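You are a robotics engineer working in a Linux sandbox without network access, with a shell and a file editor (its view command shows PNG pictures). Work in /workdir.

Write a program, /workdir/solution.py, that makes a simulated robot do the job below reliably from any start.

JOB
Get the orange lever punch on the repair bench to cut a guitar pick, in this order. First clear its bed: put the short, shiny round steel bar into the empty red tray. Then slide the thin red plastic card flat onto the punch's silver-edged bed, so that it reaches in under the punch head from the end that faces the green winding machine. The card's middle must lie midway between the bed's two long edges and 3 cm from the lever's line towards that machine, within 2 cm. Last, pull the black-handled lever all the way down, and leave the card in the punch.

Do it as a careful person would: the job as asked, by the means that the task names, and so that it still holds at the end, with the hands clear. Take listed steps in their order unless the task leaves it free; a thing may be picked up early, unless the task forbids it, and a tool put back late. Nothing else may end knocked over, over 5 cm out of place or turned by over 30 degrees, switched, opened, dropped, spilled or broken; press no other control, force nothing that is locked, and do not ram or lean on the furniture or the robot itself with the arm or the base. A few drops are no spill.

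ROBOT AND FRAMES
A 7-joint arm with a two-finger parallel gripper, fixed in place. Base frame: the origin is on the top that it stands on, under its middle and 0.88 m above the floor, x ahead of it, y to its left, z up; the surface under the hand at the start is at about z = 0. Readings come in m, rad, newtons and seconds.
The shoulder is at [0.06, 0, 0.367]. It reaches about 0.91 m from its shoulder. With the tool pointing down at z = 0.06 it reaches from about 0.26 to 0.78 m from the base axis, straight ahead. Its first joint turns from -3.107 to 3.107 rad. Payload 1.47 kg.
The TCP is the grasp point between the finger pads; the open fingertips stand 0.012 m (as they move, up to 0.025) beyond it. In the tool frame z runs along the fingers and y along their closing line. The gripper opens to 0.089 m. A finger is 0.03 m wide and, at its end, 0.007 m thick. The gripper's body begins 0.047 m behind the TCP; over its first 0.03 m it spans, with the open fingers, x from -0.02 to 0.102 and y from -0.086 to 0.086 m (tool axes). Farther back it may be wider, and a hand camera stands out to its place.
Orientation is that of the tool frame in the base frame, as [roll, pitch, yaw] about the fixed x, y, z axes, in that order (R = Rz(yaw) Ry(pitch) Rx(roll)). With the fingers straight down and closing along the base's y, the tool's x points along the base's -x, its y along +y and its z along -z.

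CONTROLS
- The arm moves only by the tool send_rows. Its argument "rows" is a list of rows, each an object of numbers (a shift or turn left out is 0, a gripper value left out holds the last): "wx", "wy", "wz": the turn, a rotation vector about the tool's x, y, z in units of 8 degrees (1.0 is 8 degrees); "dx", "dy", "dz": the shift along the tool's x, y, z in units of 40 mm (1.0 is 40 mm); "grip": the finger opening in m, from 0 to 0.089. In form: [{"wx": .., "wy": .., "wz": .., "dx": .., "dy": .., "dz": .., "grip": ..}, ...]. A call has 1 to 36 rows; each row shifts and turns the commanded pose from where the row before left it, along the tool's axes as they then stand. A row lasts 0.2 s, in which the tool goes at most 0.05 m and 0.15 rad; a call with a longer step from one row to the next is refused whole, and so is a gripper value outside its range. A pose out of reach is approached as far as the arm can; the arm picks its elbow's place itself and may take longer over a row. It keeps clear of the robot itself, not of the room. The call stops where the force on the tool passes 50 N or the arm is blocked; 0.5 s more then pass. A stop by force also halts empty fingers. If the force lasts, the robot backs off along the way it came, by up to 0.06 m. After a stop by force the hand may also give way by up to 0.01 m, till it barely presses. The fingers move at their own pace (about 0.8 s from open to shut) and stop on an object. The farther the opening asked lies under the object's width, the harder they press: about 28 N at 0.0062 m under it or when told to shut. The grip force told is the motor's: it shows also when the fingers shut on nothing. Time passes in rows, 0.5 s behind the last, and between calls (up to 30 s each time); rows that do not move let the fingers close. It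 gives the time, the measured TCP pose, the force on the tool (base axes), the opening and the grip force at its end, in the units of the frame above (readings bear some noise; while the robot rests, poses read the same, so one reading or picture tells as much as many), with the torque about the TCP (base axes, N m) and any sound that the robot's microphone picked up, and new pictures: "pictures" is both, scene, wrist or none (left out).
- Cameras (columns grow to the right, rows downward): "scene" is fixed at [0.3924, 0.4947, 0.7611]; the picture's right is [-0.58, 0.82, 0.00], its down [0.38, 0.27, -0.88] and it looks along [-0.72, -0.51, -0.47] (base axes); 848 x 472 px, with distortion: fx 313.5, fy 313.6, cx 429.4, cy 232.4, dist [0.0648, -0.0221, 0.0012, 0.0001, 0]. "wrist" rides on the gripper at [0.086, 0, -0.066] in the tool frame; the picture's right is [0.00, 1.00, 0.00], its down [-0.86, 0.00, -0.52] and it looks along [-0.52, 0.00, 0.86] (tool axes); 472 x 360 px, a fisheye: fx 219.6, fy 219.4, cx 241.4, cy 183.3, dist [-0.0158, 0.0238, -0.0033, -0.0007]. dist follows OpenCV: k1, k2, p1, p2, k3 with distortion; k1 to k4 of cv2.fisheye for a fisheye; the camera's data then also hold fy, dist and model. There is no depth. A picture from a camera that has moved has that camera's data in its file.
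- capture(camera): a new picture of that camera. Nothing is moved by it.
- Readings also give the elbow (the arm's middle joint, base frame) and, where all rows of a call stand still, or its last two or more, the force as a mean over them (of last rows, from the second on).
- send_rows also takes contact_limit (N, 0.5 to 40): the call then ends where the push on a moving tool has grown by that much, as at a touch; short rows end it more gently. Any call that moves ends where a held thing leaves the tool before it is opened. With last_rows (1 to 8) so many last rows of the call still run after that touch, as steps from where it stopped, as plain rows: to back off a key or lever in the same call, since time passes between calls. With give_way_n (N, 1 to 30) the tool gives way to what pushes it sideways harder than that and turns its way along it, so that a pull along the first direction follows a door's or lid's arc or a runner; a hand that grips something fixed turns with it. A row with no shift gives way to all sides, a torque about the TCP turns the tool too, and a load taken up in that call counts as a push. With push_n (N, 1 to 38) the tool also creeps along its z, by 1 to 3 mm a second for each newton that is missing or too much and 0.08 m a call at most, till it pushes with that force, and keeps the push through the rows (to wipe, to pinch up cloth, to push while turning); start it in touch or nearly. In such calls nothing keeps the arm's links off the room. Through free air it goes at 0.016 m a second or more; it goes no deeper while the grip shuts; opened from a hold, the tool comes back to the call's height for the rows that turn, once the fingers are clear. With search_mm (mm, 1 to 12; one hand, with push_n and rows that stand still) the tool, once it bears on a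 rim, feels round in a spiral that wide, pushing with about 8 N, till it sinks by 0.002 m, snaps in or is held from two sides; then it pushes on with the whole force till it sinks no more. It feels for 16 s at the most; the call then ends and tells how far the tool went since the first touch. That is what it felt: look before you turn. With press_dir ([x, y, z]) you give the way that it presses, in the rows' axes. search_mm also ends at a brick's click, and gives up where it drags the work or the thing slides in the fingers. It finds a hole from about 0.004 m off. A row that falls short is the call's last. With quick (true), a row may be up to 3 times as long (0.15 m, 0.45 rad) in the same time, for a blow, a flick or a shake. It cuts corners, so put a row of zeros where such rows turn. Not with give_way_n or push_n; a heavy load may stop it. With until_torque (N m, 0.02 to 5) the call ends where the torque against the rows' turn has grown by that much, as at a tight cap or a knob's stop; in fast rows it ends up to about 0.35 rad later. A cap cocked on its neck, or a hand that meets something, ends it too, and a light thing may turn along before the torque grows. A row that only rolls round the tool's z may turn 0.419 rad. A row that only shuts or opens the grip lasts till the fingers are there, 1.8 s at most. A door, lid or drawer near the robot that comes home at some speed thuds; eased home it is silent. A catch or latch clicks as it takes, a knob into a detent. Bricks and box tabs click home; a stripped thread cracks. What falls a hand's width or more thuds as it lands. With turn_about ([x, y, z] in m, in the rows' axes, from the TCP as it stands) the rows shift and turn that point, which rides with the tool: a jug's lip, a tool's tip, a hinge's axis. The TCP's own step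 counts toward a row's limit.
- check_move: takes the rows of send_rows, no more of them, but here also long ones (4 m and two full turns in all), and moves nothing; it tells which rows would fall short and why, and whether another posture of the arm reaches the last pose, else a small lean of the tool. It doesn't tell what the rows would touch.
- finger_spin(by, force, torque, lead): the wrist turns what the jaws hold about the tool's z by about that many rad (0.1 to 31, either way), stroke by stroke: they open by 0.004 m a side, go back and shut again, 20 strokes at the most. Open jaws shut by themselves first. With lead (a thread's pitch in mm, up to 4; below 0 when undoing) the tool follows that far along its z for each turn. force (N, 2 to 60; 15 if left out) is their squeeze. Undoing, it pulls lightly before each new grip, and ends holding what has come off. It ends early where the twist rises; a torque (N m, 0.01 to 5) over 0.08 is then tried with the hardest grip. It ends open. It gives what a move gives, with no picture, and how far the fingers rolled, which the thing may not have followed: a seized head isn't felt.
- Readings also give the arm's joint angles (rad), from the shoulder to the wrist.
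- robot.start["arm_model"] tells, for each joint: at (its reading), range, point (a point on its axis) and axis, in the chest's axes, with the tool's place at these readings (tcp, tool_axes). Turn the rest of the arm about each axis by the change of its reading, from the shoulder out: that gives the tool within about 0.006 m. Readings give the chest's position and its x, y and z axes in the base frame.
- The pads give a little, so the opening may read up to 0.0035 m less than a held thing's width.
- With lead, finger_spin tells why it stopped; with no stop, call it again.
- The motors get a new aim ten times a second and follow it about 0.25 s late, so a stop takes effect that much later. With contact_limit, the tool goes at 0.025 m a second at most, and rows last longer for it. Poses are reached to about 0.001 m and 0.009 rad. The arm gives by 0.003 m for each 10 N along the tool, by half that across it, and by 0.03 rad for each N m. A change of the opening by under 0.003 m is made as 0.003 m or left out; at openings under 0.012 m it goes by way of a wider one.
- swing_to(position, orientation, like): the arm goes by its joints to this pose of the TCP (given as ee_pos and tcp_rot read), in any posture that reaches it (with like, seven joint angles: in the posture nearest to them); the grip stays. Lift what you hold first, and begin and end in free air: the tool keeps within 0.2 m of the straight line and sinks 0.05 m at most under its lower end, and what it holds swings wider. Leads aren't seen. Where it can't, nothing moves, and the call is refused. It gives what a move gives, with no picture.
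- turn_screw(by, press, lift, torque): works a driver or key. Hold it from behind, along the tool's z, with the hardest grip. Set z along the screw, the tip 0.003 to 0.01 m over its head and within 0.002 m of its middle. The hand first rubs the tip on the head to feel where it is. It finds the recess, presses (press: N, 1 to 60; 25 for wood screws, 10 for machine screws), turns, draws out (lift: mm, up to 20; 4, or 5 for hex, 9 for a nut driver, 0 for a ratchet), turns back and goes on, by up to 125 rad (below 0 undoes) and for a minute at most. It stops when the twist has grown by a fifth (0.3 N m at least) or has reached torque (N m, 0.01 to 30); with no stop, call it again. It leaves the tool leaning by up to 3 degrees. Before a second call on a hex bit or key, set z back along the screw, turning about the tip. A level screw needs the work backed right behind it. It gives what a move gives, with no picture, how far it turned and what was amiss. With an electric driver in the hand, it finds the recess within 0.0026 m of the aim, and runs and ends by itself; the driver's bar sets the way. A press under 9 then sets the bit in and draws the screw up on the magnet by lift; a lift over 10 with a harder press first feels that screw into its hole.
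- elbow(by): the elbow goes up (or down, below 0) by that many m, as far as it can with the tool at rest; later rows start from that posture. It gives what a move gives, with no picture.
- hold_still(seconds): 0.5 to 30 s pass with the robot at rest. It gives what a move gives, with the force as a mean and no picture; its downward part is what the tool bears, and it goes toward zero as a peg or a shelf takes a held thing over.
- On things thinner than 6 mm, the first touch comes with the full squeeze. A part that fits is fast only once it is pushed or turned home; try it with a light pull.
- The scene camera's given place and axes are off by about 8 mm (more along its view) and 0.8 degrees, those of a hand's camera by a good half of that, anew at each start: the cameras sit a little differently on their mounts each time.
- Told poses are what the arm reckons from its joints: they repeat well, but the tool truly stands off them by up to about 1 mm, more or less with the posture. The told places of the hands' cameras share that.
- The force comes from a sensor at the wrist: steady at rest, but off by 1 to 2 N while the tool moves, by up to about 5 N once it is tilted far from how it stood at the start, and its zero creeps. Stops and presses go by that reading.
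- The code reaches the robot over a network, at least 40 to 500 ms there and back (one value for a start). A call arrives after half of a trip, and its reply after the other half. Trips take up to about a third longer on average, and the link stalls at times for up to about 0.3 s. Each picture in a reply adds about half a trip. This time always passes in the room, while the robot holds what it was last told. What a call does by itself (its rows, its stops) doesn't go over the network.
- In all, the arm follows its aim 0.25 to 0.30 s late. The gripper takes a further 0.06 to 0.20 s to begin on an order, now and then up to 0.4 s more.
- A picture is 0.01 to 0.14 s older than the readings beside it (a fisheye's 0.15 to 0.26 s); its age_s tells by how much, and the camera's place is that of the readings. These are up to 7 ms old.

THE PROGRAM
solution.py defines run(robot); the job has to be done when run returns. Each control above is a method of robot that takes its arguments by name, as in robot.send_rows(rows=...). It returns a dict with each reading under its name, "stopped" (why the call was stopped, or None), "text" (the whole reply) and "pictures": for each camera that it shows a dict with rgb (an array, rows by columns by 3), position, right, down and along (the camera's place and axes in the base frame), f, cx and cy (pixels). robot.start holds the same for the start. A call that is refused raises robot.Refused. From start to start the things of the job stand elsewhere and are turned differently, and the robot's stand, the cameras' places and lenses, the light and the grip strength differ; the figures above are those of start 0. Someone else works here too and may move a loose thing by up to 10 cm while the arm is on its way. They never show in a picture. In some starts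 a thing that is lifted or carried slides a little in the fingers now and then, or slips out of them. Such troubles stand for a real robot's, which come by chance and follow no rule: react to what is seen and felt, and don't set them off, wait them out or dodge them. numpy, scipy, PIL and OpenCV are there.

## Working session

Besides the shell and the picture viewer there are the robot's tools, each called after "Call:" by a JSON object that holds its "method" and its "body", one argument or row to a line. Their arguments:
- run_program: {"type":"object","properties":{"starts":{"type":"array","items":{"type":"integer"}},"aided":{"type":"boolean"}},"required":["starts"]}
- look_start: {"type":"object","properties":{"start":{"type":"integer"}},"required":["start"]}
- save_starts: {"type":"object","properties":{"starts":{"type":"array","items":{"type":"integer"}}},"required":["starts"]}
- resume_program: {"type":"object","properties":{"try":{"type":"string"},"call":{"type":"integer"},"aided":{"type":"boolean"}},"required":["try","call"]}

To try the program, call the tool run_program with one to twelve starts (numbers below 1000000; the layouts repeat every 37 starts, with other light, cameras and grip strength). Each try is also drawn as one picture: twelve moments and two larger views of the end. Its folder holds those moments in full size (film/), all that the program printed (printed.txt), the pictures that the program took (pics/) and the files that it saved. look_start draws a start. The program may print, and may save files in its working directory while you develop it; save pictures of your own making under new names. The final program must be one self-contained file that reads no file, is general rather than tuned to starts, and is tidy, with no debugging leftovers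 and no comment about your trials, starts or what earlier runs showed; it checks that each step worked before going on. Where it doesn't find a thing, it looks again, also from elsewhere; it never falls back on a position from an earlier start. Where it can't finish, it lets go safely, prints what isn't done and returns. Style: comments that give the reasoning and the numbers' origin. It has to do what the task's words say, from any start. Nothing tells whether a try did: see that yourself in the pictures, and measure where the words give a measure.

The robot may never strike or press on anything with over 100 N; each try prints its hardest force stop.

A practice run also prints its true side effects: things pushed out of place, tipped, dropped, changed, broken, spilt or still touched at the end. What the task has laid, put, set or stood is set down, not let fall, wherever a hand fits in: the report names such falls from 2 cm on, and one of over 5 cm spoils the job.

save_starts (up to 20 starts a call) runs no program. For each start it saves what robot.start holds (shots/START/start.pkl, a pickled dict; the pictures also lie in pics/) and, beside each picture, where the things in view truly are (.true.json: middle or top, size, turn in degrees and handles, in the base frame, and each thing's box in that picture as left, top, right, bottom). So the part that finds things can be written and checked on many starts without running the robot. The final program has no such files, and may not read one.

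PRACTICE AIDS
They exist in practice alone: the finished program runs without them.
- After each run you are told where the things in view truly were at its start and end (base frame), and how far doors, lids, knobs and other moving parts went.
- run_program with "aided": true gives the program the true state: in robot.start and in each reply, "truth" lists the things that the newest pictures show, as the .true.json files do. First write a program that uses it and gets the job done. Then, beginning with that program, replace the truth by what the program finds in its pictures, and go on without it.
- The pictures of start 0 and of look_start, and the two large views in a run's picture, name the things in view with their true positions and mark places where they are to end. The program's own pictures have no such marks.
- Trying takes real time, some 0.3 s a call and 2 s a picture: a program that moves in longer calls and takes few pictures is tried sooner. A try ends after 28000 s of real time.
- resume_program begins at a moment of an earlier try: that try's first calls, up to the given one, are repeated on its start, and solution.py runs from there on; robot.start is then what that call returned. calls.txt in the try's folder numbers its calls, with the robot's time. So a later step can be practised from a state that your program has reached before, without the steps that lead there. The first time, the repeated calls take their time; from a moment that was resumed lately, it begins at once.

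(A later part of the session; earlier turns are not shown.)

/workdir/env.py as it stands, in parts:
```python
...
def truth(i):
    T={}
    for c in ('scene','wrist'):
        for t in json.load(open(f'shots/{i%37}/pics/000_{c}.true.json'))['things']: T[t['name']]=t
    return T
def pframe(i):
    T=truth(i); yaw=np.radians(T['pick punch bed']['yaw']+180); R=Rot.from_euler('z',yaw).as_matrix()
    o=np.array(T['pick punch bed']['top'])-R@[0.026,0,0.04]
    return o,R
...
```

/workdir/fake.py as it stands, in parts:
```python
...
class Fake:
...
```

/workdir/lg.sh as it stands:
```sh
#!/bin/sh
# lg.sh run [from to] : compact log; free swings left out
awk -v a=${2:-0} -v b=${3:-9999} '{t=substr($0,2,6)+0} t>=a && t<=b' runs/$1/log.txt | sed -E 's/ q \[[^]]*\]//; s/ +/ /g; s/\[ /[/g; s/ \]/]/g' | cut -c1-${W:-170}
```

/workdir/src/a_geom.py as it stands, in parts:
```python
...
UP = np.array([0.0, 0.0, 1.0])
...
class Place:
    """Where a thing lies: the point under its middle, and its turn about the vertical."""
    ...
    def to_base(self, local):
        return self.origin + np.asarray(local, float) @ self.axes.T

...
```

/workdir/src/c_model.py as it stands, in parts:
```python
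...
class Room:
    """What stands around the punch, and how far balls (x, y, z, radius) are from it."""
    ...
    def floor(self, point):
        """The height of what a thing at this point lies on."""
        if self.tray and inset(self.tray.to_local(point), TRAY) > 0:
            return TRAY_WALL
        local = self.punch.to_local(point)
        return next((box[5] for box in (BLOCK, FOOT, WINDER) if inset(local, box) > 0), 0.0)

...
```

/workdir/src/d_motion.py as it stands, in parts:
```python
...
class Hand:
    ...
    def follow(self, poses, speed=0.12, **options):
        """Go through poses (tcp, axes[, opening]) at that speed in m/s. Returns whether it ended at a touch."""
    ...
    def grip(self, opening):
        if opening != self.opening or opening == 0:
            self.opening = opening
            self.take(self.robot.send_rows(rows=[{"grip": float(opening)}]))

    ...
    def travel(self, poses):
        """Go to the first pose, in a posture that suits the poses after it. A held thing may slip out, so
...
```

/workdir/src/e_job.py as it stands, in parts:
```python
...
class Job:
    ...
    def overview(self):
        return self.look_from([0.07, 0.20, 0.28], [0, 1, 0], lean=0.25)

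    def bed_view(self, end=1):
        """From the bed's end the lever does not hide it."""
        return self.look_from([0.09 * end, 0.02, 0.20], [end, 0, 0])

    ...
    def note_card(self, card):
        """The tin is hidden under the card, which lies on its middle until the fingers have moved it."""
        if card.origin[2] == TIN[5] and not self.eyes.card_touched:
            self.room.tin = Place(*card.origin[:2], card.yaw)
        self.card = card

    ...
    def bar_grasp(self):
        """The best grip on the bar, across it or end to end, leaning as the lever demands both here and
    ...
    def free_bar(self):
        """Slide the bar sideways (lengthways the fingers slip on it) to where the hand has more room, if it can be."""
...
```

Call:
{"method": "run_program", "body": {
  "starts": [308,313,318,319,320,321,322,323],
  "aided": true
}}

```text
start 308: the program ran to its end; ended at 165 s after 81 calls; force stops 0; side effects: none; picture: runs/028_start308/film.png
truly, at the start (base frame, m): steel tone bar middle [0.185, -0.44, 0.053], turned -90.0 degrees; reject tray middle [0.295, -0.095, 0.015], turned -177.0 degrees; celluloid blank middle [0.0, -0.2, 0.022], turned -90.0 degrees; pick punch bed top [0.166, -0.44, 0.04], turned 180.0 degrees; pick punch lever middle [0.14, -0.385, 0.155], turned to -0.0 degrees (shut 0.0, open 27.0)
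truly, at the end (base frame, m): steel tone bar middle [0.295, -0.094, 0.014], turned -162.0 degrees; reject tray middle [0.295, -0.095, 0.015], turned -177.0 degrees; celluloid blank middle [0.165, -0.439, 0.041], turned 0.0 degrees; pick punch bed top [0.166, -0.44, 0.04], turned 180.0 degrees; pick punch lever middle [0.14, -0.385, 0.155], turned to -0.0 degrees (shut 0.0, open 27.0); sponge middle [0.34, -0.22, 0.016]; pickup winder crank middle [0.378, -0.43, 0.122], turned to 0.0 degrees (shut 0.0, open 360.0); guitar polish tin middle [0.0, -0.201, 0.011], turned -90.0 degrees; pickup winder zero button middle [0.45, -0.387, 0.058], slid to -0.0 (shut 0.0, open 0.003); felt dauber middle [0.29, 0.045, 0.029], turned -90.0 degrees; pickup bobbin middle [0.518, -0.42, 0.1], turned to -0.0 degrees (shut 0.0, open 360.0); oil dish middle [0.4, 0.045, 0.013], turned -90.0 degrees
truly, parts that move: pick punch lever turns from 0 (shut) to 27 (open) degrees: -0 at the start, -0 to 25.6 on the way, -0 at the end; pickup winder crank turns from 0 (shut) to 360 (open) degrees: 0 at the start, 0 to 0 on the way, 0 at the end; pickup winder zero button slides from 0 (shut) to 3 (open) mm: -0 at the start, -0 to -0 on the way, -0 at the end; pickup bobbin turns from 0 (shut) to 360 (open) degrees: -0 at the start, -0 to -0 on the way, -0 at the end; guitar tuner power switch turns from 0 (shut) to 24 (open) degrees: -0 at the start, -0 to -0 on the way, -0 at the end; turntable start button slides from 0 (shut) to 3 (open) mm: -0 at the start, -0 to -0 on the way, -0 at the end
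Done.

start 313: the program ran to its end; ended at 151 s after 84 calls; force stops 0; side effects: none; picture: runs/028_start313/film.png
truly, at the start (base frame, m): steel tone bar middle [0.235, -0.44, 0.053], turned -90.0 degrees; reject tray middle [0.242, -0.184, 0.015], turned -92.0 degrees; celluloid blank middle [0.05, -0.2, 0.022], turned -90.0 degrees; pick punch bed top [0.216, -0.44, 0.04], turned -180.0 degrees; pick punch lever middle [0.19, -0.385, 0.155], turned to -0.0 degrees (shut 0.0, open 27.0); vinyl record middle [-0.29, -0.44, 0.394], turned -90.0 degrees; empty record sleeve middle [-0.29, -0.44, 0.392], turned -90.0 degrees
truly, at the end (base frame, m): steel tone bar middle [0.244, -0.183, 0.014], turned -92.0 degrees; reject tray middle [0.242, -0.184, 0.015], turned -92.0 degrees; celluloid blank middle [0.217, -0.44, 0.041], turned 0.0 degrees; pick punch bed top [0.216, -0.44, 0.04], turned -180.0 degrees; pick punch lever middle [0.19, -0.385, 0.155], turned to -0.0 degrees (shut 0.0, open 27.0); sponge middle [0.39, -0.22, 0.016]; guitar polish tin middle [0.05, -0.201, 0.011], turned -90.0 degrees; pickup winder zero button middle [0.5, -0.387, 0.058], slid to -0.0 (shut 0.0, open 0.003); felt dauber middle [0.34, 0.045, 0.029], turned -90.0 degrees; pickup bobbin middle [0.568, -0.42, 0.1], turned to -0.0 degrees (shut 0.0, open 360.0); oil dish middle [0.45, 0.045, 0.013], turned -90.0 degrees
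truly, parts that move: pick punch lever turns from 0 (shut) to 27 (open) degrees: -0 at the start, -0 to 25.6 on the way, -0 at the end; pickup winder crank turns from 0 (shut) to 360 (open) degrees: 0 at the start, 0 to 0 on the way, 0 at the end; pickup winder zero button slides from 0 (shut) to 3 (open) mm: -0 at the start, -0 to -0 on the way, -0 at the end; pickup bobbin turns from 0 (shut) to 360 (open) degrees: -0 at the start, -0 to -0 on the way, -0 at the end
Done.

start 318: the program ran to its end; ended at 167 s after 96 calls; force stops 0; side effects: none; picture: runs/028_start318/film.png
truly, at the start (base frame, m): steel tone bar middle [0.526, -0.125, 0.052], turned 31.0 degrees; reject tray middle [0.298, 0.168, 0.015], turned -44.0 degrees; celluloid blank middle [0.212, -0.071, 0.022], turned -45.0 degrees; pick punch bed top [0.499, -0.123, 0.04], turned -135.0 degrees; pick punch lever middle [0.442, -0.103, 0.155], turned to -0.0 degrees (shut 0.0, open 27.0); pickup winder crank middle [0.642, 0.034, 0.122], turned to 0.0 degrees (shut 0.0, open 360.0); sponge middle [0.467, 0.156, 0.016]
truly, at the end (base frame, m): steel tone bar middle [0.295, 0.166, 0.014], turned 2.0 degrees; reject tray middle [0.298, 0.168, 0.015], turned -44.0 degrees; celluloid blank middle [0.498, -0.124, 0.041], turned 45.0 degrees; pick punch bed top [0.499, -0.123, 0.04], turned -135.0 degrees; pick punch lever middle [0.442, -0.103, 0.155], turned to -0.0 degrees (shut 0.0, open 27.0); sponge middle [0.467, 0.156, 0.016]; pickup winder crank middle [0.642, 0.034, 0.122], turned to 0.0 degrees (shut 0.0, open 360.0); guitar polish tin middle [0.213, -0.072, 0.011], turned -45.0 degrees; pickup winder zero button middle [0.662, 0.116, 0.058],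 slid to -0.0 (shut 0.0, open 0.003); felt dauber middle [0.244, 0.308, 0.029], turned -45.0 degrees; pickup bobbin middle [0.734, 0.14, 0.1], turned to -0.0 degrees (shut 0.0, open 360.0); oil dish middle [0.322, 0.386, 0.013], turned -45.0 degrees
truly, parts that move: pick punch lever turns from 0 (shut) to 27 (open) degrees: -0 at the start, -0 to 25.6 on the way, -0 at the end; pickup winder crank turns from 0 (shut) to 360 (open) degrees: 0 at the start, 0 to 0 on the way, 0 at the end; pickup winder zero button slides from 0 (shut) to 3 (open) mm: -0 at the start, -0 to -0 on the way, -0 at the end; pickup bobbin turns from 0 (shut) to 360 (open) degrees: -0 at the start, -0 to -0 on the way, -0 at the end; guitar tuner power switch turns from 0 (shut) to 24 (open) degrees: -0 at the start, -0 to -0 on the way, -0 at the end
Done.

start 319: the program ran to its end; ended at 214 s after 90 calls; force stops 0; side effects: none; picture: runs/028_start319/film.png
truly, at the start (base frame, m): steel tone bar middle [0.287, -0.427, 0.052], turned 98.0 degrees; reject tray middle [0.223, -0.199, 0.015], turned 17.0 degrees; celluloid blank middle [0.1, -0.2, 0.022], turned -90.0 degrees; pick punch bed top [0.266, -0.44, 0.04], turned 180.0 degrees; pick punch lever middle [0.24, -0.385, 0.155], turned to -0.0 degrees (shut 0.0, open 27.0); pickup winder crank middle [0.478, -0.43, 0.122], turned to 0.0 degrees (shut 0.0, open 360.0)
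truly, at the end (base frame, m): steel tone bar middle [0.22, -0.198, 0.014], turned -164.0 degrees; reject tray middle [0.223, -0.199, 0.015], turned 17.0 degrees; celluloid blank middle [0.265, -0.437, 0.041], turned 0.0 degrees; pick punch bed top [0.266, -0.44, 0.04], turned 180.0 degrees; pick punch lever middle [0.24, -0.385, 0.155], turned to -0.0 degrees (shut 0.0, open 27.0); sponge middle [0.44, -0.22, 0.016]; pickup winder crank middle [0.478, -0.43, 0.122], turned to 0.0 degrees (shut 0.0, open 360.0); guitar polish tin middle [0.1, -0.201, 0.011], turned -90.0 degrees; pickup winder zero button middle [0.55, -0.387, 0.058], slid to -0.0 (shut 0.0, open 0.003); felt dauber middle [0.39, 0.045, 0.029], turned -90.0 degrees; pickup bobbin middle [0.618, -0.42, 0.1], turned to -0.0 degrees (shut 0.0, open 360.0); oil dish middle [0.5, 0.045, 0.013], turned -90.0 degrees
truly, parts that move: pick punch lever turns from 0 (shut) to 27 (open) degrees: -0 at the start, -0 to 25.6 on the way, -0 at the end; pickup winder crank turns from 0 (shut) to 360 (open) degrees: 0 at the start, 0 to 0 on the way, 0 at the end; pickup bobbin turns from 0 (shut) to 360 (open) degrees: -0 at the start, -0 to -0 on the way, -0 at the end; pickup winder zero button slides from 0 (shut) to 3 (open) mm: -0 at the start, -0 to -0 on the way, -0 at the end; guitar tuner power switch turns from 0 (shut) to 24 (open) degrees: -0 at the start, -0 to -0 on the way, -0 at the end; turntable start button slides from 0 (shut) to 3 (open) mm: -0 at the start, -0 to -0 on the way, -0 at the end
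Done.

start 320: the program ran to its end; ended at 184 s after 84 calls; force stops 0; side effects: none; picture: runs/028_start320/film.png
truly, at the start (base frame, m): steel tone bar middle [0.285, -0.44, 0.053], turned -90.0 degrees; reject tray middle [0.256, -0.263, 0.015], turned 160.0 degrees; celluloid blank middle [0.1, -0.2, 0.022], turned -90.0 degrees; pick punch bed top [0.266, -0.44, 0.04], turned -180.0 degrees; pick punch lever middle [0.24, -0.385, 0.155], turned to -0.0 degrees (shut 0.0, open 27.0)
truly, at the end (base frame, m): steel tone bar middle [0.257, -0.262, 0.014], turned -19.0 degrees; reject tray middle [0.256, -0.263, 0.015], turned 160.0 degrees; celluloid blank middle [0.266, -0.442, 0.041], turned 0.0 degrees; pick punch bed top [0.266, -0.44, 0.04], turned -180.0 degrees; pick punch lever middle [0.24, -0.385, 0.155], turned to -0.0 degrees (shut 0.0, open 27.0); sponge middle [0.44, -0.22, 0.016]; pickup winder crank middle [0.478, -0.43, 0.122], turned to 0.0 degrees (shut 0.0, open 360.0); guitar polish tin middle [0.1, -0.201, 0.011], turned -90.0 degrees; pickup winder zero button middle [0.55, -0.387, 0.058], slid to -0.0 (shut 0.0, open 0.003); felt dauber middle [0.39, 0.045, 0.029], turned -90.0 degrees; pickup bobbin middle [0.618, -0.42, 0.1], turned to -0.0 degrees (shut 0.0, open 360.0); oil dish middle [0.5, 0.045, 0.013], turned -90.0 degrees
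truly, parts that move: pick punch lever turns from 0 (shut) to 27 (open) degrees: -0 at the start, -0 to 25.6 on the way, -0 at the end; pickup winder crank turns from 0 (shut) to 360 (open) degrees: 0 at the start, 0 to 0 on the way, 0 at the end; pickup bobbin turns from 0 (shut) to 360 (open) degrees: -0 at the start, -0 to -0 on the way, -0 at the end; pickup winder zero button slides from 0 (shut) to 3 (open) mm: -0 at the start, -0 to -0 on the way, -0 at the end; guitar tuner power switch turns from 0 (shut) to 24 (open) degrees: -0 at the start, -0 to -0 on the way, -0 at the end; turntable start button slides from 0 (shut) to 3 (open) mm: -0 at the start, -0 to -0 on the way, -0 at the end
Done.

start 321: the program ran to its end; ended at 201 s after 106 calls; force stops 0; side effects: none; picture: runs/028_start321/film.png
truly, at the start (base frame, m): steel tone bar middle [0.29, -0.461, 0.053], turned 65.0 degrees; reject tray middle [0.453, -0.094, 0.015], turned -7.0 degrees; celluloid blank middle [0.1, -0.2, 0.022], turned -90.0 degrees; pick punch bed top [0.266, -0.44, 0.04], turned -180.0 degrees; pick punch lever middle [0.24, -0.385, 0.155], turned to -0.0 degrees (shut 0.0, open 27.0); pickup winder crank middle [0.478, -0.43, 0.122], turned to 0.0 degrees (shut 0.0, open 360.0)
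truly, at the end (base frame, m): steel tone bar middle [0.453, -0.091, 0.014], turned 39.0 degrees; reject tray middle [0.453, -0.094, 0.015], turned -7.0 degrees; celluloid blank middle [0.264, -0.441, 0.041], turned 1.0 degrees; pick punch bed top [0.266, -0.44, 0.04], turned -180.0 degrees; pick punch lever middle [0.24, -0.385, 0.155], turned to -0.0 degrees (shut 0.0, open 27.0); sponge middle [0.44, -0.22, 0.016]; pickup winder crank middle [0.478, -0.43, 0.122], turned to 0.0 degrees (shut 0.0, open 360.0); guitar polish tin middle [0.1, -0.201, 0.011], turned -90.0 degrees; pickup winder zero button middle [0.55, -0.387, 0.058], slid to -0.0 (shut 0.0, open 0.003); felt dauber middle [0.39, 0.045, 0.029], turned -90.0 degrees; pickup bobbin middle [0.618, -0.42, 0.1], turned to -0.0 degrees (shut 0.0, open 360.0); oil dish middle [0.5, 0.045, 0.013], turned -90.0 degrees
truly, parts that move: pick punch lever turns from 0 (shut) to 27 (open) degrees: -0 at the start, -0 to 25.6 on the way, -0 at the end; pickup winder crank turns from 0 (shut) to 360 (open) degrees: 0 at the start, 0 to 0 on the way, 0 at the end; pickup bobbin turns from 0 (shut) to 360 (open) degrees: -0 at the start, -0 to -0 on the way, -0 at the end; pickup winder zero button slides from 0 (shut) to 3 (open) mm: -0 at the start, -0 to -0 on the way, -0 at the end; guitar tuner power switch turns from 0 (shut) to 24 (open) degrees: -0 at the start, -0 to -0 on the way, -0 at the end; ultrasonic bath stop button slides from 0 (shut) to 3 (open) mm: -0 at the start, -0 to -0 on the way, -0 at the end
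putting the bar into the tray: the bar caught on something as it was lifted
Done.

start 322: the program ran to its end; ended at 270 s after 117 calls; force stops 0; side effects: none; picture: runs/028_start322/film.png
truly, at the start (base frame, m): steel tone bar middle [0.285, -0.44, 0.053], turned -90.0 degrees; reject tray middle [0.27, -0.22, 0.015], turned 131.0 degrees; celluloid blank middle [0.1, -0.2, 0.022], turned -90.0 degrees; pick punch bed top [0.266, -0.44, 0.04], turned 180.0 degrees; pick punch lever middle [0.24, -0.385, 0.155], turned to -0.0 degrees (shut 0.0, open 27.0); pickup winder crank middle [0.478, -0.43, 0.122], turned to 0.0 degrees (shut 0.0, open 360.0)
truly, at the end (base frame, m): steel tone bar middle [0.272, -0.218, 0.014], turned -48.0 degrees; reject tray middle [0.27, -0.221, 0.015], turned 131.0 degrees; celluloid blank middle [0.265, -0.442, 0.041], turned 0.0 degrees; pick punch bed top [0.266, -0.44, 0.04], turned 180.0 degrees; pick punch lever middle [0.24, -0.385, 0.155], turned to -0.0 degrees (shut 0.0, open 27.0); sponge middle [0.44, -0.22, 0.016]; pickup winder crank middle [0.478, -0.43, 0.122], turned to 0.0 degrees (shut 0.0, open 360.0); guitar polish tin middle [0.1, -0.201, 0.011], turned -90.0 degrees; pickup winder zero button middle [0.55, -0.387, 0.058], slid to -0.0 (shut 0.0, open 0.003); felt dauber middle [0.39, 0.045, 0.029], turned -90.0 degrees; pickup bobbin middle [0.618, -0.42, 0.1], turned to -0.0 degrees (shut 0.0, open 360.0); oil dish middle [0.5, 0.045, 0.013], turned -90.0 degrees
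truly, parts that move: pick punch lever turns from 0 (shut) to 27 (open) degrees: -0 at the start, -0 to 25.6 on the way, -0 at the end; pickup winder crank turns from 0 (shut) to 360 (open) degrees: 0 at the start, 0 to 0 on the way, 0 at the end; pickup bobbin turns from 0 (shut) to 360 (open) degrees: -0 at the start, -0 to -0 on the way, -0 at the end; pickup winder zero button slides from 0 (shut) to 3 (open) mm: -0 at the start, -0 to -0 on the way, -0 at the end; guitar tuner power switch turns from 0 (shut) to 24 (open) degrees: -0 at the start, -0 to -0 on the way, -0 at the end; turntable start button slides from 0 (shut) to 3 (open) mm: -0 at the start, -0 to -0 on the way, -0 at the end
putting the bar into the tray: the held thing left the tool; the commanded pose is now the measured one
putting the bar into the tray: stopped in row 8: the held thing left the tool; the commanded pose is now the measured one
Done.

start 323: the program ran to its end; ended at 106 s after 34 calls; force stops 0; side effects: none; picture: runs/028_start323/film.png
truly, at the start (base frame, m): steel tone bar middle [0.285, -0.44, 0.053], turned -90.0 degrees; reject tray middle [0.246, -0.222, 0.015], turned 172.0 degrees; celluloid blank middle [0.1, -0.2, 0.022], turned -90.0 degrees; pick punch bed top [0.266, -0.44, 0.04], turned 180.0 degrees; pick punch lever middle [0.24, -0.385, 0.155], turned to -0.0 degrees (shut 0.0, open 27.0)
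truly, at the end (base frame, m): steel tone bar middle [0.254, -0.446, 0.052], turned -86.0 degrees; reject tray middle [0.246, -0.222, 0.015], turned 172.0 degrees; celluloid blank middle [0.1, -0.2, 0.022], turned -90.0 degrees; pick punch bed top [0.266, -0.44, 0.04], turned 180.0 degrees; pick punch lever middle [0.24, -0.385, 0.155], turned to -0.0 degrees (shut 0.0, open 27.0); pickup winder crank middle [0.478, -0.43, 0.122], turned to 0.0 degrees (shut 0.0, open 360.0); sponge middle [0.44, -0.22, 0.016]; guitar polish tin middle [0.1, -0.2, 0.011], turned -90.0 degrees; pickup bobbin middle [0.618, -0.42, 0.1], turned to -0.0 degrees (shut 0.0, open 360.0)
truly, parts that move: pick punch lever turns from 0 (shut) to 27 (open) degrees: -0 at the start, -0 to -0 on the way, -0 at the end; pickup winder crank turns from 0 (shut) to 360 (open) degrees: 0 at the start, 0 to 0 on the way, 0 at the end; pickup bobbin turns from 0 (shut) to 360 (open) degrees: -0 at the start, -0 to -0 on the way, -0 at the end; pickup winder zero button slides from 0 (shut) to 3 (open) mm: -0 at the start, -0 to -0 on the way, -0 at the end
putting the bar into the tray: the bar is hemmed in
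putting the bar into the tray: the bar is hemmed in
putting the bar into the tray: the bar is hemmed in
putting the bar into the tray: the bar is hemmed in
putting the bar into the tray: the bar is hemmed in
Not done: putting the bar into the tray; sliding the card into the punch; pulling the lever
```

```bash
cd /workdir && W=170 ./lg.sh 028_start323 20 120 | grep -v "^\[[ 0-9.]*\] route" | head -70; for d in runs/028*; do echo $d; grep -h " miss\| depth" $d/log.txt | head -8; done
```

```text
[22.9] move [0.0073 0.0496 0.2346] z[-0.07 -0.06 -1.] err [-0.2 0.1 0.3] F [-0. 0.1 0.1] gap 0.0801 
[24.7] move [0.0893 0.0491 0.246] z[-0. -0.05 -1.] err [0.4 0.6 -0.] F [-0. 0.3 0.1] gap 0.0801 
[27.3] move [0.0898 0.0198 0.2001] z[-0. 0. -1.] err [-0.2 -0.2 0.1] F [0.1 0.3 -0.3] gap 0.0801 
[27.3] punch [0.2401 -0.4384 0.] 0.3692 0.5208 [0.0009 -0.0032 0.0019 0.0113 -0.0079 0.0143]
[27.3] see 0.065 at [0.0061 0.219 0.] yaw -7.8 score 0.94 share 0.92
[27.3] see 0.065 at [0.0062 0.219 0.] yaw -7.7 score 0.42 share 0.92
[27.3] see 0.043 at [-0.1555 0.2357 0.] yaw 89.6 score 0.91 share 0.50
[27.3] see 0.043 at [-0.1405 0.241 0.021] yaw -89.9 score 0.94 share 0.94
[27.3] see 0.043 at [-0.1274 0.2444 0.04] yaw 89.8 score 0.88 share 0.56
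[27.3] choose look_at. 0.5766 0.0 0.0 0.16
[29.9] move [0.0234 0. 0.1999] z[-0. -0. -1.] err [-0.6 0. -0.1] F [-0.3 -0.2 -0.2] gap 0.0801 
[29.9] see 0.034 at [0.034 -0.0053 0.004] yaw -89.7 score 0.72 share 0.81
[29.9] see 0.034 at [0.0459 0.0004 0.04] yaw -88.9 score 0.86 share 0.71
[29.9] choose bar_rest 2.2521 0.0 0.2 0.0 -0.018 1.0
[29.9] choose bar_rest 2.2857 6.0214 0.2 0.0 0.0 1.0
[29.9] choose bar_rest 2.377 3.1416 -0.6 0.0 0.0 0.0
[29.9] choose bar_rest 2.3244 0.0 0.4 0.0 0.0 1.0
[29.9] choose bar_rest 2.2511 0.0 0.2 0.0 0.0 1.0
[29.9] choose bar_rest 1.5479 3.1416 0.0 0.0 0.0 0.0
[29.9] choose bar_rest 0.7828 2.8798 0.0 0.0 0.0 0.0
[29.9] choose bar_rest 1.3241 2.618 -0.2 0.018 0.0 0.0
[29.9] choose bar_rest 0.8394 2.8798 0.0 0.0 0.0 1.0
[29.9] choose bar_rest 1.4717 2.3562 -0.2 0.0 0.0 0.0
[29.9] choose bar_gras 1.3347 1.0 0.0 0.0 0.0 0.2094 -1.0
[61.8] move [0.0239 0. 0.1999] z[-0. -0. -1.] err [-0.1 0. -0.1] F [0.1 0.1 -0.3] gap 0.0867 
[63.3] move [0.0708 0.0047 0.1539] z[-0.1 -0.02 -1.] err [0.3 -0.9 0.6] F [-0. -0.2 0.] gap 0.0867 
[64.6] move [0.0584 -0. 0.1243] z[-0.2 -0.01 -0.98] err [0.5 -0.7 -0.1] F [0.2 -0.1 -0.3] gap 0.0867 
[64.6] see 0.034 at [-0.0295 -0.0201 0.004] yaw -89.0 score 0.53 share 0.88
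[64.6] see 0.034 at [0.0121 -0.0038 0.04] yaw -86.0 score 0.77 share 0.60
[64.6] choose look_at. 0.5448 0.0 0.0 0.16
[66.7] move [0.0649 0.0005 0.1717] z[-0.05 0.01 -1.] err [-0.1 0.3 0.1] F [0.1 -0.4 0.1] gap 0.0867 
[67.9] move [0.0461 0.0007 0.2] z[-0. 0. -1.] err [0.1 0.2 0.] F [-0.3 0.1 0.1] gap 0.0867 
[67.9] see 0.034 at [-0.0074 -0.0101 0.004] yaw 89.4 score 0.65 share 0.69
[67.9] see 0.034 at [0.0132 -0.0015 0.04] yaw -88.1 score 0.80 share 0.69
[67.9] free [0.0534 -0.0051 0.04]
[67.9] TROUBLE the bar is hemmed in
[74.2] move [4.630e-02 1.000e-04 2.402e-01] z[-0. -0. -1.] err [0.3 -0.4 0.2] F [0. 0.2 -0.2] gap 0.0867 
[74.2] choose look_at. 0.7453 0.0 0.0 0.16
[75.5] move [0.0134 -0.002 0.2003] z[-0. 0. -1.] err [0.2 -0.6 0.3] F [0.2 -0.1 0.3] gap 0.0867 
[75.5] see 0.034 at [-0.0006 -0.0097 0.004] yaw -86.6 score 0.71 share 0.77
[75.5] see 0.034 at [0.0133 -0.0016 0.04] yaw -85.3 score 0.79 share 0.75
[75.5] free [0.054 -0.0083 0.04]
[75.5] TROUBLE the bar is hemmed in
[81.9] move [0.0137 -0.0013 0.2401] z[-0. -0. -1.] err [0.4 0.1 0.1] F [0. 0.1 -0.3] gap 0.0867 
[81.9] choose look_at. 0.7353 0.0 0.0 0.16
[83.3] move [0.0127 -0.0014 0.1996] z[-0. 0. -1.] err [-0.6 0.2 -0.4] F [0.1 0.2 -0.2] gap 0.0867 
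[83.3] see 0.034 at [-0.0005 -0.009 0.004] yaw -87.1 score 0.68 share 0.75
[83.3] see 0.034 at [0.014 -0.0014 0.04] yaw -88.9 score 0.78 share 0.81
[83.3] free [0.0541 -0.0057 0.04]
[83.3] TROUBLE the bar is hemmed in
[89.7] move [0.0133 -0.001 0.2403] z[-0. -0. -1.] err [-0.1 0.6 0.3] F [0. 0.1 -0.1] gap 0.0867 
[89.7] choose look_at. 0.7282 0.0 0.0 0.16
[91.0] move [0.014 -0.0009 0.1995] z[-0. 0. -1.] err [-0.1 0.5 -0.5] F [0.1 -0. -0.3] gap 0.0867 
[91.0] see 0.034 at [-0.0005 -0.0098 0.004] yaw -87.6 score 0.67 share 0.73
[91.0] see 0.034 at [0.0149 -0.0014 0.04] yaw 89.3 score 0.81 share 0.63
[91.0] free [0.0549 -0.0019 0.04]
[91.0] TROUBLE the bar is hemmed in
[97.4] move [0.0145 -0.001 0.2404] z[-0. -0. -1.] err [0.4 0.4 0.4] F [0. 0. -0.1] gap 0.0867 
[97.4] choose look_at. 0.7154 0.0 0.0 0.16
[98.7] move [0.0149 -0.0014 0.2001] z[-0. 0. -1.] err [0.1 -0. 0.1] F [-0.1 0.3 -0.2] gap 0.0867 
[98.7] see 0.034 at [-0.001 -0.0092 0.004] yaw -86.4 score 0.71 share 0.88
[98.7] see 0.034 at [0.013 -0.0013 0.04] yaw -86.7 score 0.78 share 0.52
[98.7] free [0.0535 -0.009 0.04]
[98.7] TROUBLE the bar is hemmed in
[105.5] move [0.0148 -0.001 0.2401] z[-0. -0. -1.] err [-0.1 0.4 0.1] F [0.1 -0.3 -0.2] gap 0.0867 
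runs/028_start308
[ 123.0] depth  0.0219
[ 136.0] miss   [0.0023 0.0004 0.    ] -1.1264
[ 161.3] miss   [0.0023 0.0004 0.    ] -0.359
runs/028_start313
[ 110.3] depth  0.0205
[ 122.2] miss   [ 0.0023  0.0007 -0.    ] 0.169
[ 148.1] miss   [ 0.0027  0.0001 -0.    ] 0.4578
runs/028_start318
[ 112.6] depth  0.0176
[ 124.0] miss   [0.0021 0.0022 0.    ] -2.3448
[ 138.9] miss   [ 0.0022 -0.0002  0.    ] -0.5402
[ 163.4] miss   [ 0.0013 -0.0002  0.    ] -0.9001
runs/028_start319
[ 166.6] depth  0.0215
[ 180.0] miss   [0.0023 0.0028 0.    ] -0.1891
[ 209.4] miss   [0.0028 0.0028 0.    ] -0.145
runs/028_start320
[ 141.3] depth  0.0204
[ 154.8] miss   [ 0.0023 -0.0024  0.    ] 0.5714
[ 180.5] miss   [ 0.0025 -0.003   0.    ] 0.0724
runs/028_start321
[ 158.4] depth  0.0092
[ 170.2] miss   [ 0.0009 -0.0016 -0.    ] -0.1879
[ 197.8] miss   [ 0.001  -0.0022 -0.    ] 0.6313
runs/028_start322
[ 227.6] depth  0.019
[ 240.6] miss   [ 0.0016 -0.0031  0.    ] 0.2204
[ 266.4] miss   [ 0.0014 -0.0029  0.    ] 0.1931
runs/028_start323
```

View /workdir/runs/028_start323/film.png

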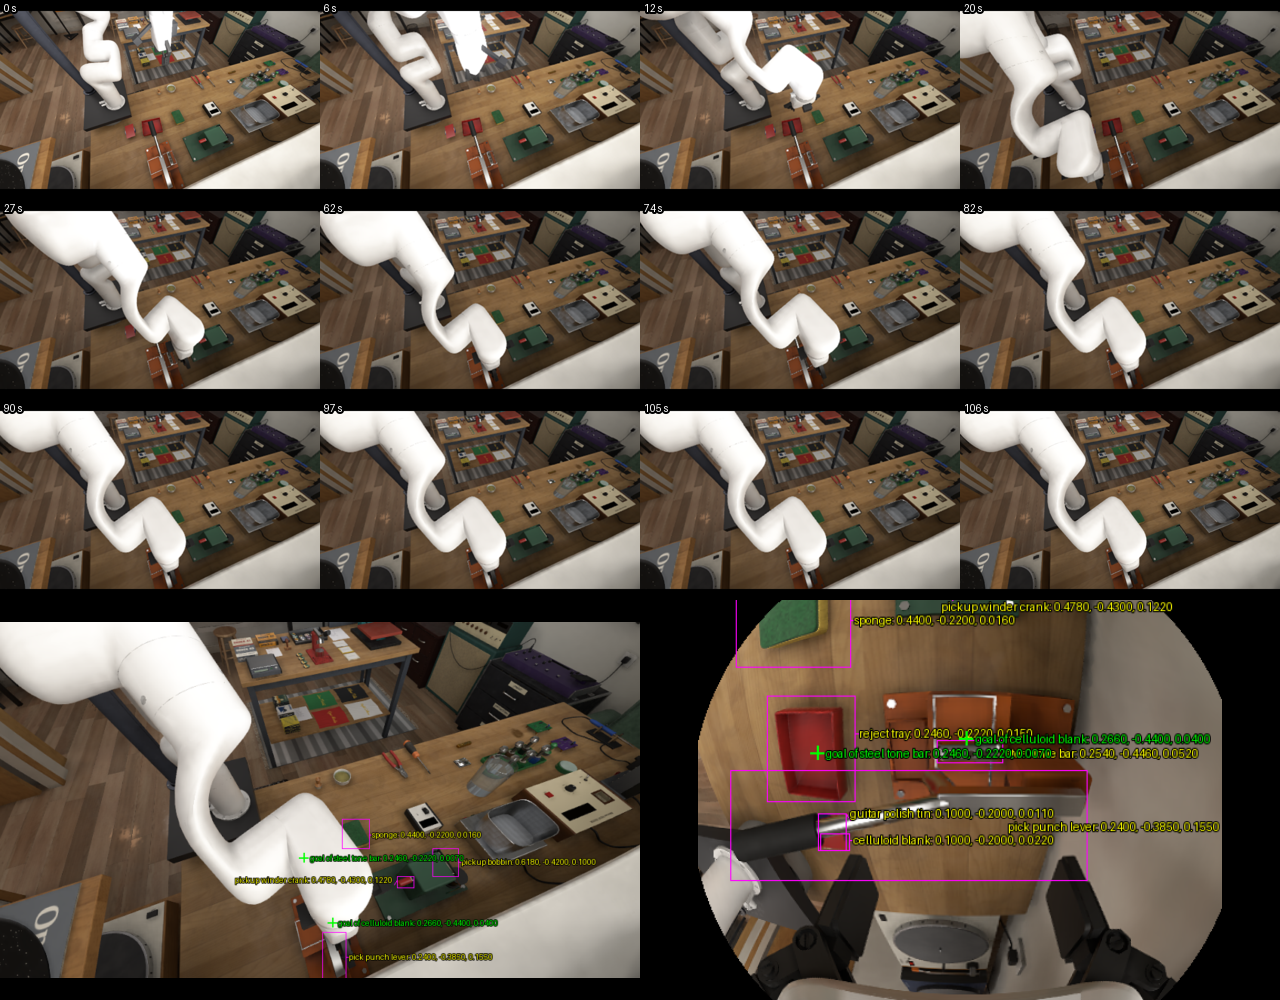

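```bash
cd /workdir && cat /tmp/f6.py; echo ------; cat fake.py; cat py; ls shots | tr '\n' ' '
```

```text
exec(open('fake.py').read().split("if __name__")[0])
def LOG(h,w,*a):
    if w=='sweep': print('   ',np.round(a[0][:2],3),round(a[1]),end='')
    if w=='choose' and a[0].startswith(('find','slide')): print(' ',a[0],' '.join(f'{float(x):.2g}' for x in a[1:]))
for arg in sys.argv[1:]:
    i,u,v,yaw=map(float,arg.split(',')); i=int(i); t=time.time(); print('==',arg)
    r=Fake(i); job=r.job=Job(r); hand=job.hand; o,Rp=pframe(i); P=Place(o[0],o[1],np.arctan2(Rp[1,0],Rp[0,0])); hand.room=Room(P); T=truth(i)
    def at(n,z): return Place(*T[n]['centre'][:2],np.radians(T[n]['yaw']),z)
    e=job.eyes; e.last=type("V",(),{"centre":np.zeros(3)}); e.view=lambda wide=False:((hand.grip(0.08) if wide and not hand.holding else None),1)
    e.card=lambda *a:job.card; job.drag=lambda a,b,*p:hand.follow([a,b,(b[0]+0.012*UP,b[1])])
    hand.grip(0.04); job.overview(); hand.margin=0.025
    job.room.tray=at('reject tray',0); job.note_card(at('celluloid blank',0.021)); e.card_touched=True
    p=P.to_base([u,v,0]); job.card=Place(*p[:2],P.yaw+np.radians(yaw),job.room.floor(p))
    try:
        job.overhang_card(); r.width=0.0011; job.pick_card(); n=r.swings; job.lay_card(); print('ok swings',n,r.swings-n,'short',r.short,r.least,f'{time.time()-t:.0f}s')
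    except Trouble as tr:
        import traceback; print('!!!',tr,[f.name for f in traceback.extract_tb(tr.__traceback__)]); fr=tr.__traceback__
        while fr.tb_next and fr.tb_frame.f_code.co_name!='travel': fr=fr.tb_next
        g=fr.tb_frame.f_locals.get('goal'); print(hand.joints.round(2),g.round(2))
        for q in (hand.joints,g): G=hand.gaps(q[None])[:,0]; names=list(job.room.gaps(np.zeros((1,4)))); print([(names[k],round(G[k],3)) for k in np.argsort(G)[:4]])
------
"""Kinematic stand-in: runs the whole plan with true places, no physics."""
exec(open('solution.py').read())
from env import st,pframe,truth
import time
class Fake:
    class Refused(Exception): pass
    def __init__(s,i):
        s.start=st(i); s.arm=Arm(s.start); s.q=np.array(s.start['joint angles']); s.width=0; s.gap=0.088; s.swings=0; s.high=0; s.short=0; s.least=(1,'')
        t,a,_,_=s.arm.forward(s.q); s.p,s.R=t[0],a[0]
    def reply(s,stopped=None):
        return {'ee_pos':s.p,'tcp_rot':Rotation.from_matrix(s.R).as_euler('xyz'),'joint angles':s.q,'ft_force':[0,0,0],'finger_gap':max(s.gap,s.width),'stopped':stopped,'clock':0,'text':''}
    def swing_to(s,position,orientation,like):
        s.q=np.array(like); s.p=np.array(position); s.R=Rotation.from_euler('xyz',orientation).as_matrix(); s.swings+=1
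        if s.width>0.01: s.high=max(s.high,s.p[2])
        return s.reply()
    def send_rows(s,rows,**k):
        sink=k.get('contact_limit')==2 and abs(np.linalg.norm([rows[0].get(n,0) for n in ('dx','dy','dz')])*0.04-0.00185)<0.0002
        for r in rows:
            s.p=s.p+s.R@np.array([r.get(n,0) for n in ('dx','dy','dz')])*0.04
            s.R=s.R@Rotation.from_rotvec(np.array([r.get(n,0) for n in ('wx','wy','wz')])*np.radians(8)).as_matrix(); s.gap=r['grip']
            if sink: s.p[2]+=max(0,s.job.bar.origin[2]-(carried(hand_balls(s.gap),s.p,s.R)@[0,0,1,-1]).min())
            q,ok=s.arm.solve(s.p,s.R,s.q); s.q=q[0]; s.short+=not ok[0]
            g=s.job.room.gaps(s.arm.balls(q)); n=min(g,key=lambda n:g[n].min()); s.least=min(s.least,(round(float(g[n].min()),3),n))
        return s.reply('as much as was asked' if sink else None)
def go(i,verbose=False):
    r=Fake(i); job=r.job=Job(r); hand=job.hand; o,Rp=pframe(i); P=Place(o[0],o[1],np.arctan2(Rp[1,0],Rp[0,0])); hand.room=Room(P); T=truth(i); out=[]
    def at(n,z): return Place(*T[n]['centre'][:2],np.radians(T[n]['yaw']),z)
    e=job.eyes; e.last=type("V",(),{"centre":np.zeros(3)}); e.view=lambda wide=False:((hand.grip(0.08) if wide and not hand.holding else None),1)
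    e.bar=lambda *a:job.bar; e.card=lambda *a:job.card; e.tray_unmoved=lambda v:True
    grasp=job.bar_grasp
    def g2():
        res=grasp(); job.w=res[3].width if res else 0; return res
    job.bar_grasp=g2; grip=hand.grip
    def grip2(o):
        r.width=job.w if o<job.w-0.005 or o==0 else 0; grip(o)
    hand.grip=grip2; job.w=0
    job.drag=lambda a,b,*p:hand.follow([a,b,(b[0]+0.012*UP,b[1])])
    slide0=job.slide
    def slide2(place,goal,box,push,**k):
        job.w=0; ok=slide0(place,goal,box,push,**k)
        if box is BAR and ok: job.bar=goal; out.append('FREED')
        if not ok: out.append('NOSLIDE')
        return ok
    job.slide=slide2
    def survey():
        hand.grip(0.04); job.overview(); job.bed_view(-1); job.bed_view(1); hand.margin=0.025
        job.room.tray=at('reject tray',0); job.note_card(at('celluloid blank',0.021)); job.bar=at('steel tone bar',0.04)
    def card(): job.w=0.0011; job.pick_card()
    def slide():
        job.w=0; g=np.random.default_rng(i); job.card=Place(*P.to_base([g.uniform(0,0.055),g.uniform(-.015,.015),0])[:2],P.yaw+g.uniform(-.4,.4),0.04); job.slide(job.card,job.card_goal,CARD,3)
    def lever():
        job.w=0
        try: job.pull_lever()
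        except Trouble as t:
            if 'all the way' not in str(t): raise
    for name,f in (('S',survey),('look',job.bar_in_tray),('pick',job.pick_bar),('put',job.put_bar),('chk',job.bar_in_tray),('card',card),('lay',job.lay_card),('see',job.bed_view),('slide',slide),('see',job.bed_view),('lever',lever),('see',job.bed_view)):
        n=r.swings; t=time.time()
        try: f()
        except Trouble as t: out.append(f'{name}: !!! {t}'); break
        out.append(f'{name}{r.swings-n}' if r.swings-n>4 and name not in ('S','card') else '')
    return ' '.join(filter(None,out))+f' high {r.high:.2f}'+(f' short {r.short} {r.least}' if r.short or r.least[0]<0.025 else '')
if __name__=='__main__':
    def LOG(h,w,*a):
        if w=='route' and a[0]>0.6: print(f'({a[0]:.1f})',end='')
        if w in ('deeper','free'): C[w]=' '.join(str(np.round(x,3)) for x in a)
        if w=='choose' and a[0].startswith(('bar','slide')): C[a[0]]=' '.join(f'{float(x):.2g}' for x in a[1:])
    C={}
    for i in map(int,sys.argv[1:]):
        C.clear(); t=time.time(); print(i,go(i),C.get('bar_gras'),'|',C.get('bar_rest'),'|',C.get('deeper'),C.get('free',''),f'{time.time()-t:.0f}s',flush=True)
#!/bin/sh
cd /workdir; OMP_NUM_THREADS=1 OPENBLAS_NUM_THREADS=1 PYTHONPATH=/workdir:$PYTHONPATH exec python3 "$@"
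0 1 10 11 12 13 14 15 16 17 18 19 2 20 21 22 23 24 25 26 27 28 29 3 30 31 32 33 34 35 36 4 5 6 7 8 9 
```

```bash
cd /workdir && cat > f7.py <<'EOF'
"""For bar places (u,v,yaw): is there a grip, or a slide and then a grip?  f7.py layout case..."""
exec(open('fake.py').read().split("if __name__")[0])
C=[]
def LOG(h,w,*a):
    if w=='free': C.append(f'free{np.round(a[0][:2],3)}')
    if w=='choose' and a[0].startswith(('slide',)): C.append('S('+' '.join(f'{float(x):.2g}' for x in a[1:])+')')
    if w=='choose' and a[0].startswith(('bar_gr',)): C.append('G('+' '.join(f'{float(x):.2g}' for x in a[1:])+')')
i=int(sys.argv[1])
r=Fake(i); job=r.job=Job(r); hand=job.hand; o,Rp=pframe(i); P=Place(o[0],o[1],np.arctan2(Rp[1,0],Rp[0,0])); hand.room=Room(P); T=truth(i)
def at(n,z): return Place(*T[n]['centre'][:2],np.radians(T[n]['yaw']),z)
e=job.eyes; e.last=type("V",(),{"centre":np.zeros(3)}); e.view=lambda wide=False:((hand.grip(0.08) if wide and not hand.holding else None),1)
hand.grip(0.04); job.overview(); hand.margin=0.025
job.room.tray=at('reject tray',0); job.note_card(at('celluloid blank',0.021)); job.bar_rest=lambda h:[1.0]
job.drag=lambda a,b,*p:hand.follow([a,b,(b[0]+0.012*UP,b[1])])
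slide0=job.slide
def slide2(place,goal,*a,**k):
    ok=slide0(place,goal,*a,**k)
    if ok: job.bar=goal
    return ok
job.slide=slide2
for arg in sys.argv[2:]:
    u,v,yaw=map(float,arg.split(',')); C.clear(); t=time.time(); job.bed_view()
    p=P.to_base([u,v,0]); job.bar=Place(*p[:2],P.yaw+np.radians(yaw),job.room.floor(p)); res='FAIL'; freed=False
    try:
      for n in range(4):
        _,poses,opening,hold,poor=job.bar_grasp() or (None,)*5
        if (not hold or (poor and not freed)) and job.free_bar(): freed=True; continue
        if hold: hand.grip(opening); hand.travel(poses); res='ok'+' poor'*bool(poor)
        break
    except Trouble as tr: res=f'FAIL {tr}'
    print(i,arg,res,*C,f'{time.time()-t:.0f}s',flush=True)
EOF
./py -c "
from env import *
import numpy as np
for i in range(37):
    o,R=pframe(i); b=-o@R; T=truth(i); c=(np.array(T['steel tone bar']['centre'])-o)@R; print(i,b[:2].round(2),c[:2].round(3),round((T['steel tone bar']['yaw']-np.degrees(np.arctan2(R[1,0],R[0,0])))%180),end=' | ')
"; echo; cases=""; for u in -0.02 -0.01 0.0 0.014 0.025; do for y in 90 60 120 30 0; do cases="$cases $u,-0.004,$y"; done; done; (timeout 560 ./py f7.py 27 $cases > /tmp/a.txt &  timeout 560 ./py f7.py 12 $cases > /tmp/b.txt; wait); cat /tmp/a.txt /tmp/b.txt
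```

```text
0 [-0.24  0.44] [0.033 0.015] 53 | 1 [-0.24  0.44] [ 0.046 -0.021] 80 | 2 [-0.19  0.44] [0.038 0.005] 86 | 3 [-0.24  0.44] [ 0.034 -0.011] 130 | 4 [-0.24  0.44] [0.033 0.004] 166 | 5 [-0.14  0.44] [ 0.032 -0.006] 166 | 6 [-0.19  0.44] [ 0.038 -0.018] 120 | 7 [-0.24  0.44] [0.058 0.001] 87 | 8 [-0.24  0.44] [0.045 0.   ] 90 | 9 [-0.24  0.44] [ 0.036 -0.015] 65 | 10 [-0.24  0.44] [0.045 0.   ] 90 | 11 [-0.24  0.44] [0.034 0.012] 144 | 12 [-0.14  0.44] [0.045 0.   ] 90 | 13 [-0.24  0.44] [0.039 0.007] 50 | 14 [-0.24  0.44] [0.045 0.   ] 90 | 15 [-0.24  0.44] [ 0.046 -0.   ] 90 | 16 [-0.24  0.44] [0.045 0.   ] 90 | 17 [-0.19  0.44] [0.045 0.   ] 90 | 18 [-0.24  0.44] [0.045 0.   ] 90 | 19 [-0.24  0.44] [ 0.039 -0.018] 123 | 20 [-0.24  0.44] [ 0.042 -0.017] 63 | 21 [-0.19  0.44] [ 0.033 -0.02 ] 126 | 22 [-0.24  0.44] [ 0.044 -0.021] 166 | 23 [-0.24  0.44] [0.047 0.013] 98 | 24 [-0.24  0.44] [0.045 0.   ] 90 | 25 [-0.24  0.44] [ 0.05  -0.021] 65 | 26 [-0.24  0.44] [0.045 0.   ] 90 | 27 [-0.24  0.44] [0.045 0.   ] 90 | 28 [-0.24  0.44] [0.045 0.   ] 90 | 29 [-0.14  0.44] [0.036 0.007] 66 | 30 [-0.24  0.44] [ 0.039 -0.022] 17 | 31 [-0.24  0.44] [0.045 0.   ] 90 | 32 [-0.24  0.44] [0.045 0.   ] 90 | 33 [-0.24  0.44] [ 0.047 -0.019] 128 | 34 [-0.24  0.44] [ 0.045 -0.001] 90 | 35 [-0.14  0.44] [0.047 0.008] 3 | 36 [-0.24  0.44] [0.044 0.015] 62 | 
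27 -0.02,-0.004,90 ok free[-0.055 -0.004] S(1.1 0 4.7 45 3.1) G(1.3 1 0 0 0 -0.21 1) 13s
27 -0.02,-0.004,60 ok G(5.5 0 -0.79 0.01 -0.12 -0.98 1) free[-0.053 -0.002] S(1.1 0 5.2 45 3.1) G(1.3 0 -0.79 0 0 -0.38 -1) 14s
27 -0.02,-0.004,120 ok G(2.7 0 0.79 0.02 0 0.77 -1) 7s
27 -0.02,-0.004,30 ok G(2.4 0 -0.52 0 0 -0.77 -1) 7s
27 -0.02,-0.004,0 ok G(1.1 0 0 -0.02 0 -0.21 -1) 5s
27 -0.01,-0.004,90 ok free[-0.055 -0.004] S(2.3 0 4.7 35 3.1) G(1.4 1 0 0 0 -0.21 1) 14s
27 -0.01,-0.004,60 ok free[-0.055 -0.001] S(1.9 -0.012 4.7 35 3.1) G(1.4 0 -0.79 0 0 -0.38 -1) 12s
27 -0.01,-0.004,120 ok free[-0.055 -0.007] S(2.3 0 4.2 35 3.1) G(1.2 0 0.79 0 0 0 -1) 10s
27 -0.01,-0.004,30 ok G(2.8 0 -0.79 -0.02 0 -0.77 1) free[-0.047  0.009] S(1.4 -0.012 5.8 45 3.1) G(1.2 0 -0.26 0 0 -0.38 1) 14s
27 -0.01,-0.004,0 ok G(1.6 0 0 -0.02 0 -0.56 -1) 6s
27 0.0,-0.004,90 FAIL free[ 0.05  -0.004] 6s
27 0.0,-0.004,60 FAIL free[ 0.054 -0.001] 5s
27 0.0,-0.004,120 FAIL free[ 0.054 -0.007] 5s
27 0.0,-0.004,30 ok G(5 0 -0.52 -0.01 -0.12 -0.98 1) free[-0.037  0.009] S(1.8 -0.023 5.2 35 3.1) G(1.3 0 -0.52 0 0 -0.38 -1) 11s
27 0.0,-0.004,0 ok G(3 0 0 -0.02 0 -0.77 1) 6s
27 0.014,-0.004,90 FAIL free[ 0.054 -0.004] 5s
27 0.014,-0.004,60 FAIL free[0.055 0.007] 6s
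27 0.014,-0.004,120 FAIL free[ 0.054 -0.004] 5s
27 0.014,-0.004,30 ok G(2.2 0 -0.52 0.02 0 0.38 1) 4s
27 0.014,-0.004,0 ok G(1.6 0 0 0.02 0 0.38 1) 5s
27 0.025,-0.004,90 ok free[ 0.05  -0.004] S(1.1 0 2.1 45 0) G(1.2 1 0 0 0 0.21 -1) 13s
27 0.025,-0.004,60 ok G(2 0 -0.52 0.02 0 0.77 -1) 5s
27 0.025,-0.004,120 ok free[ 0.054 -0.004] S(1.2 0 1.6 45 0) G(1.4 1 0 0 0 0.56 1) 11s
27 0.025,-0.004,30 ok G(1.4 0 0 0.02 0 0.56 -1) 5s
27 0.025,-0.004,0 ok G(1.2 0 0 0.02 0 0 -1) 5s
12 -0.02,-0.004,90 ok free[-0.055 -0.004] S(1 0 4.7 45 3.1) G(1.3 1 0 0 0 -0.21 1) 12s
12 -0.02,-0.004,60 ok G(5.3 0 -0.79 0.01 -0.12 -0.98 1) free[-0.053 -0.002] S(0.98 0 5.2 45 3.1) G(1.3 0 -0.79 0 0 -0.38 -1) 13s
12 -0.02,-0.004,120 ok G(2.5 0 0.79 0.01 0 0.77 1) free[-0.054  0.005] S(0.95 0 4.2 45 3.1) G(1.2 0 0.79 0 0 0 -1) 12s
12 -0.02,-0.004,30 ok G(2.3 0 -0.52 0 0 -0.77 1) 5s
12 -0.02,-0.004,0 ok G(1.1 0 0 -0.02 0 -0.21 -1) 6s
12 -0.01,-0.004,90 ok free[-0.055 -0.004] S(2.1 -0.012 4.2 35 3.1) G(1.3 1 0 0 0 -0.21 1) 12s
12 -0.01,-0.004,60 ok free[-0.055 -0.001] S(1.6 -0.012 4.7 35 3.1) G(1.4 0 -0.79 0 0 -0.38 -1) 13s
12 -0.01,-0.004,120 ok free[-0.055 -0.007] S(2.2 0 4.2 35 3.1) G(1.2 0 0.79 0 0 0 -1) 10s
12 -0.01,-0.004,30 ok G(2.7 0 -0.79 -0.02 0 -0.77 -1) free[-0.047  0.009] S(1.3 -0.012 5.8 45 3.1) G(1.2 0 -0.26 0 0 -0.38 1) 14s
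12 -0.01,-0.004,0 ok G(1.5 0 0 -0.02 0 -0.56 -1) 6s
12 0.0,-0.004,90 FAIL free[ 0.05  -0.004] 6s
12 0.0,-0.004,60 FAIL free[ 0.054 -0.001] 5s
12 0.0,-0.004,120 FAIL free[ 0.054 -0.007] 5s
12 0.0,-0.004,30 ok G(4.8 0 -0.52 -0.01 -0.12 -0.98 1) free[-0.037  0.009] S(1.6 -0.023 5.2 35 3.1) G(1.3 0 -0.52 0 0 -0.38 -1) 11s
12 0.0,-0.004,0 ok G(2.9 0 0 -0.02 0 -0.77 1) 7s
12 0.014,-0.004,90 FAIL free[ 0.054 -0.004] 7s
12 0.014,-0.004,60 FAIL free[0.055 0.007] 5s
12 0.014,-0.004,120 FAIL free[ 0.054 -0.004] 5s
12 0.014,-0.004,30 ok G(2.3 0 -0.52 0.02 0 0.38 1) 4s
12 0.014,-0.004,0 ok G(1.7 0 0 0.02 0 0.38 1) 5s
12 0.025,-0.004,90 ok free[ 0.055 -0.004] S(1.2 0 2.1 45 0) G(1.2 1 0 0 0 0.21 -1) 12s
12 0.025,-0.004,60 ok G(2.1 0 -0.52 0.02 0 0.77 -1) 5s
12 0.025,-0.004,120 ok free[ 0.054 -0.004] S(1.3 0 1.6 45 0) G(1.4 0 0.79 0 0 -0.38 -1) 12s
12 0.025,-0.004,30 ok G(1.5 0 0 0.02 0 0.56 -1) 5s
12 0.025,-0.004,0 ok G(1.2 0 0 0.02 0 0 -1) 4s
```

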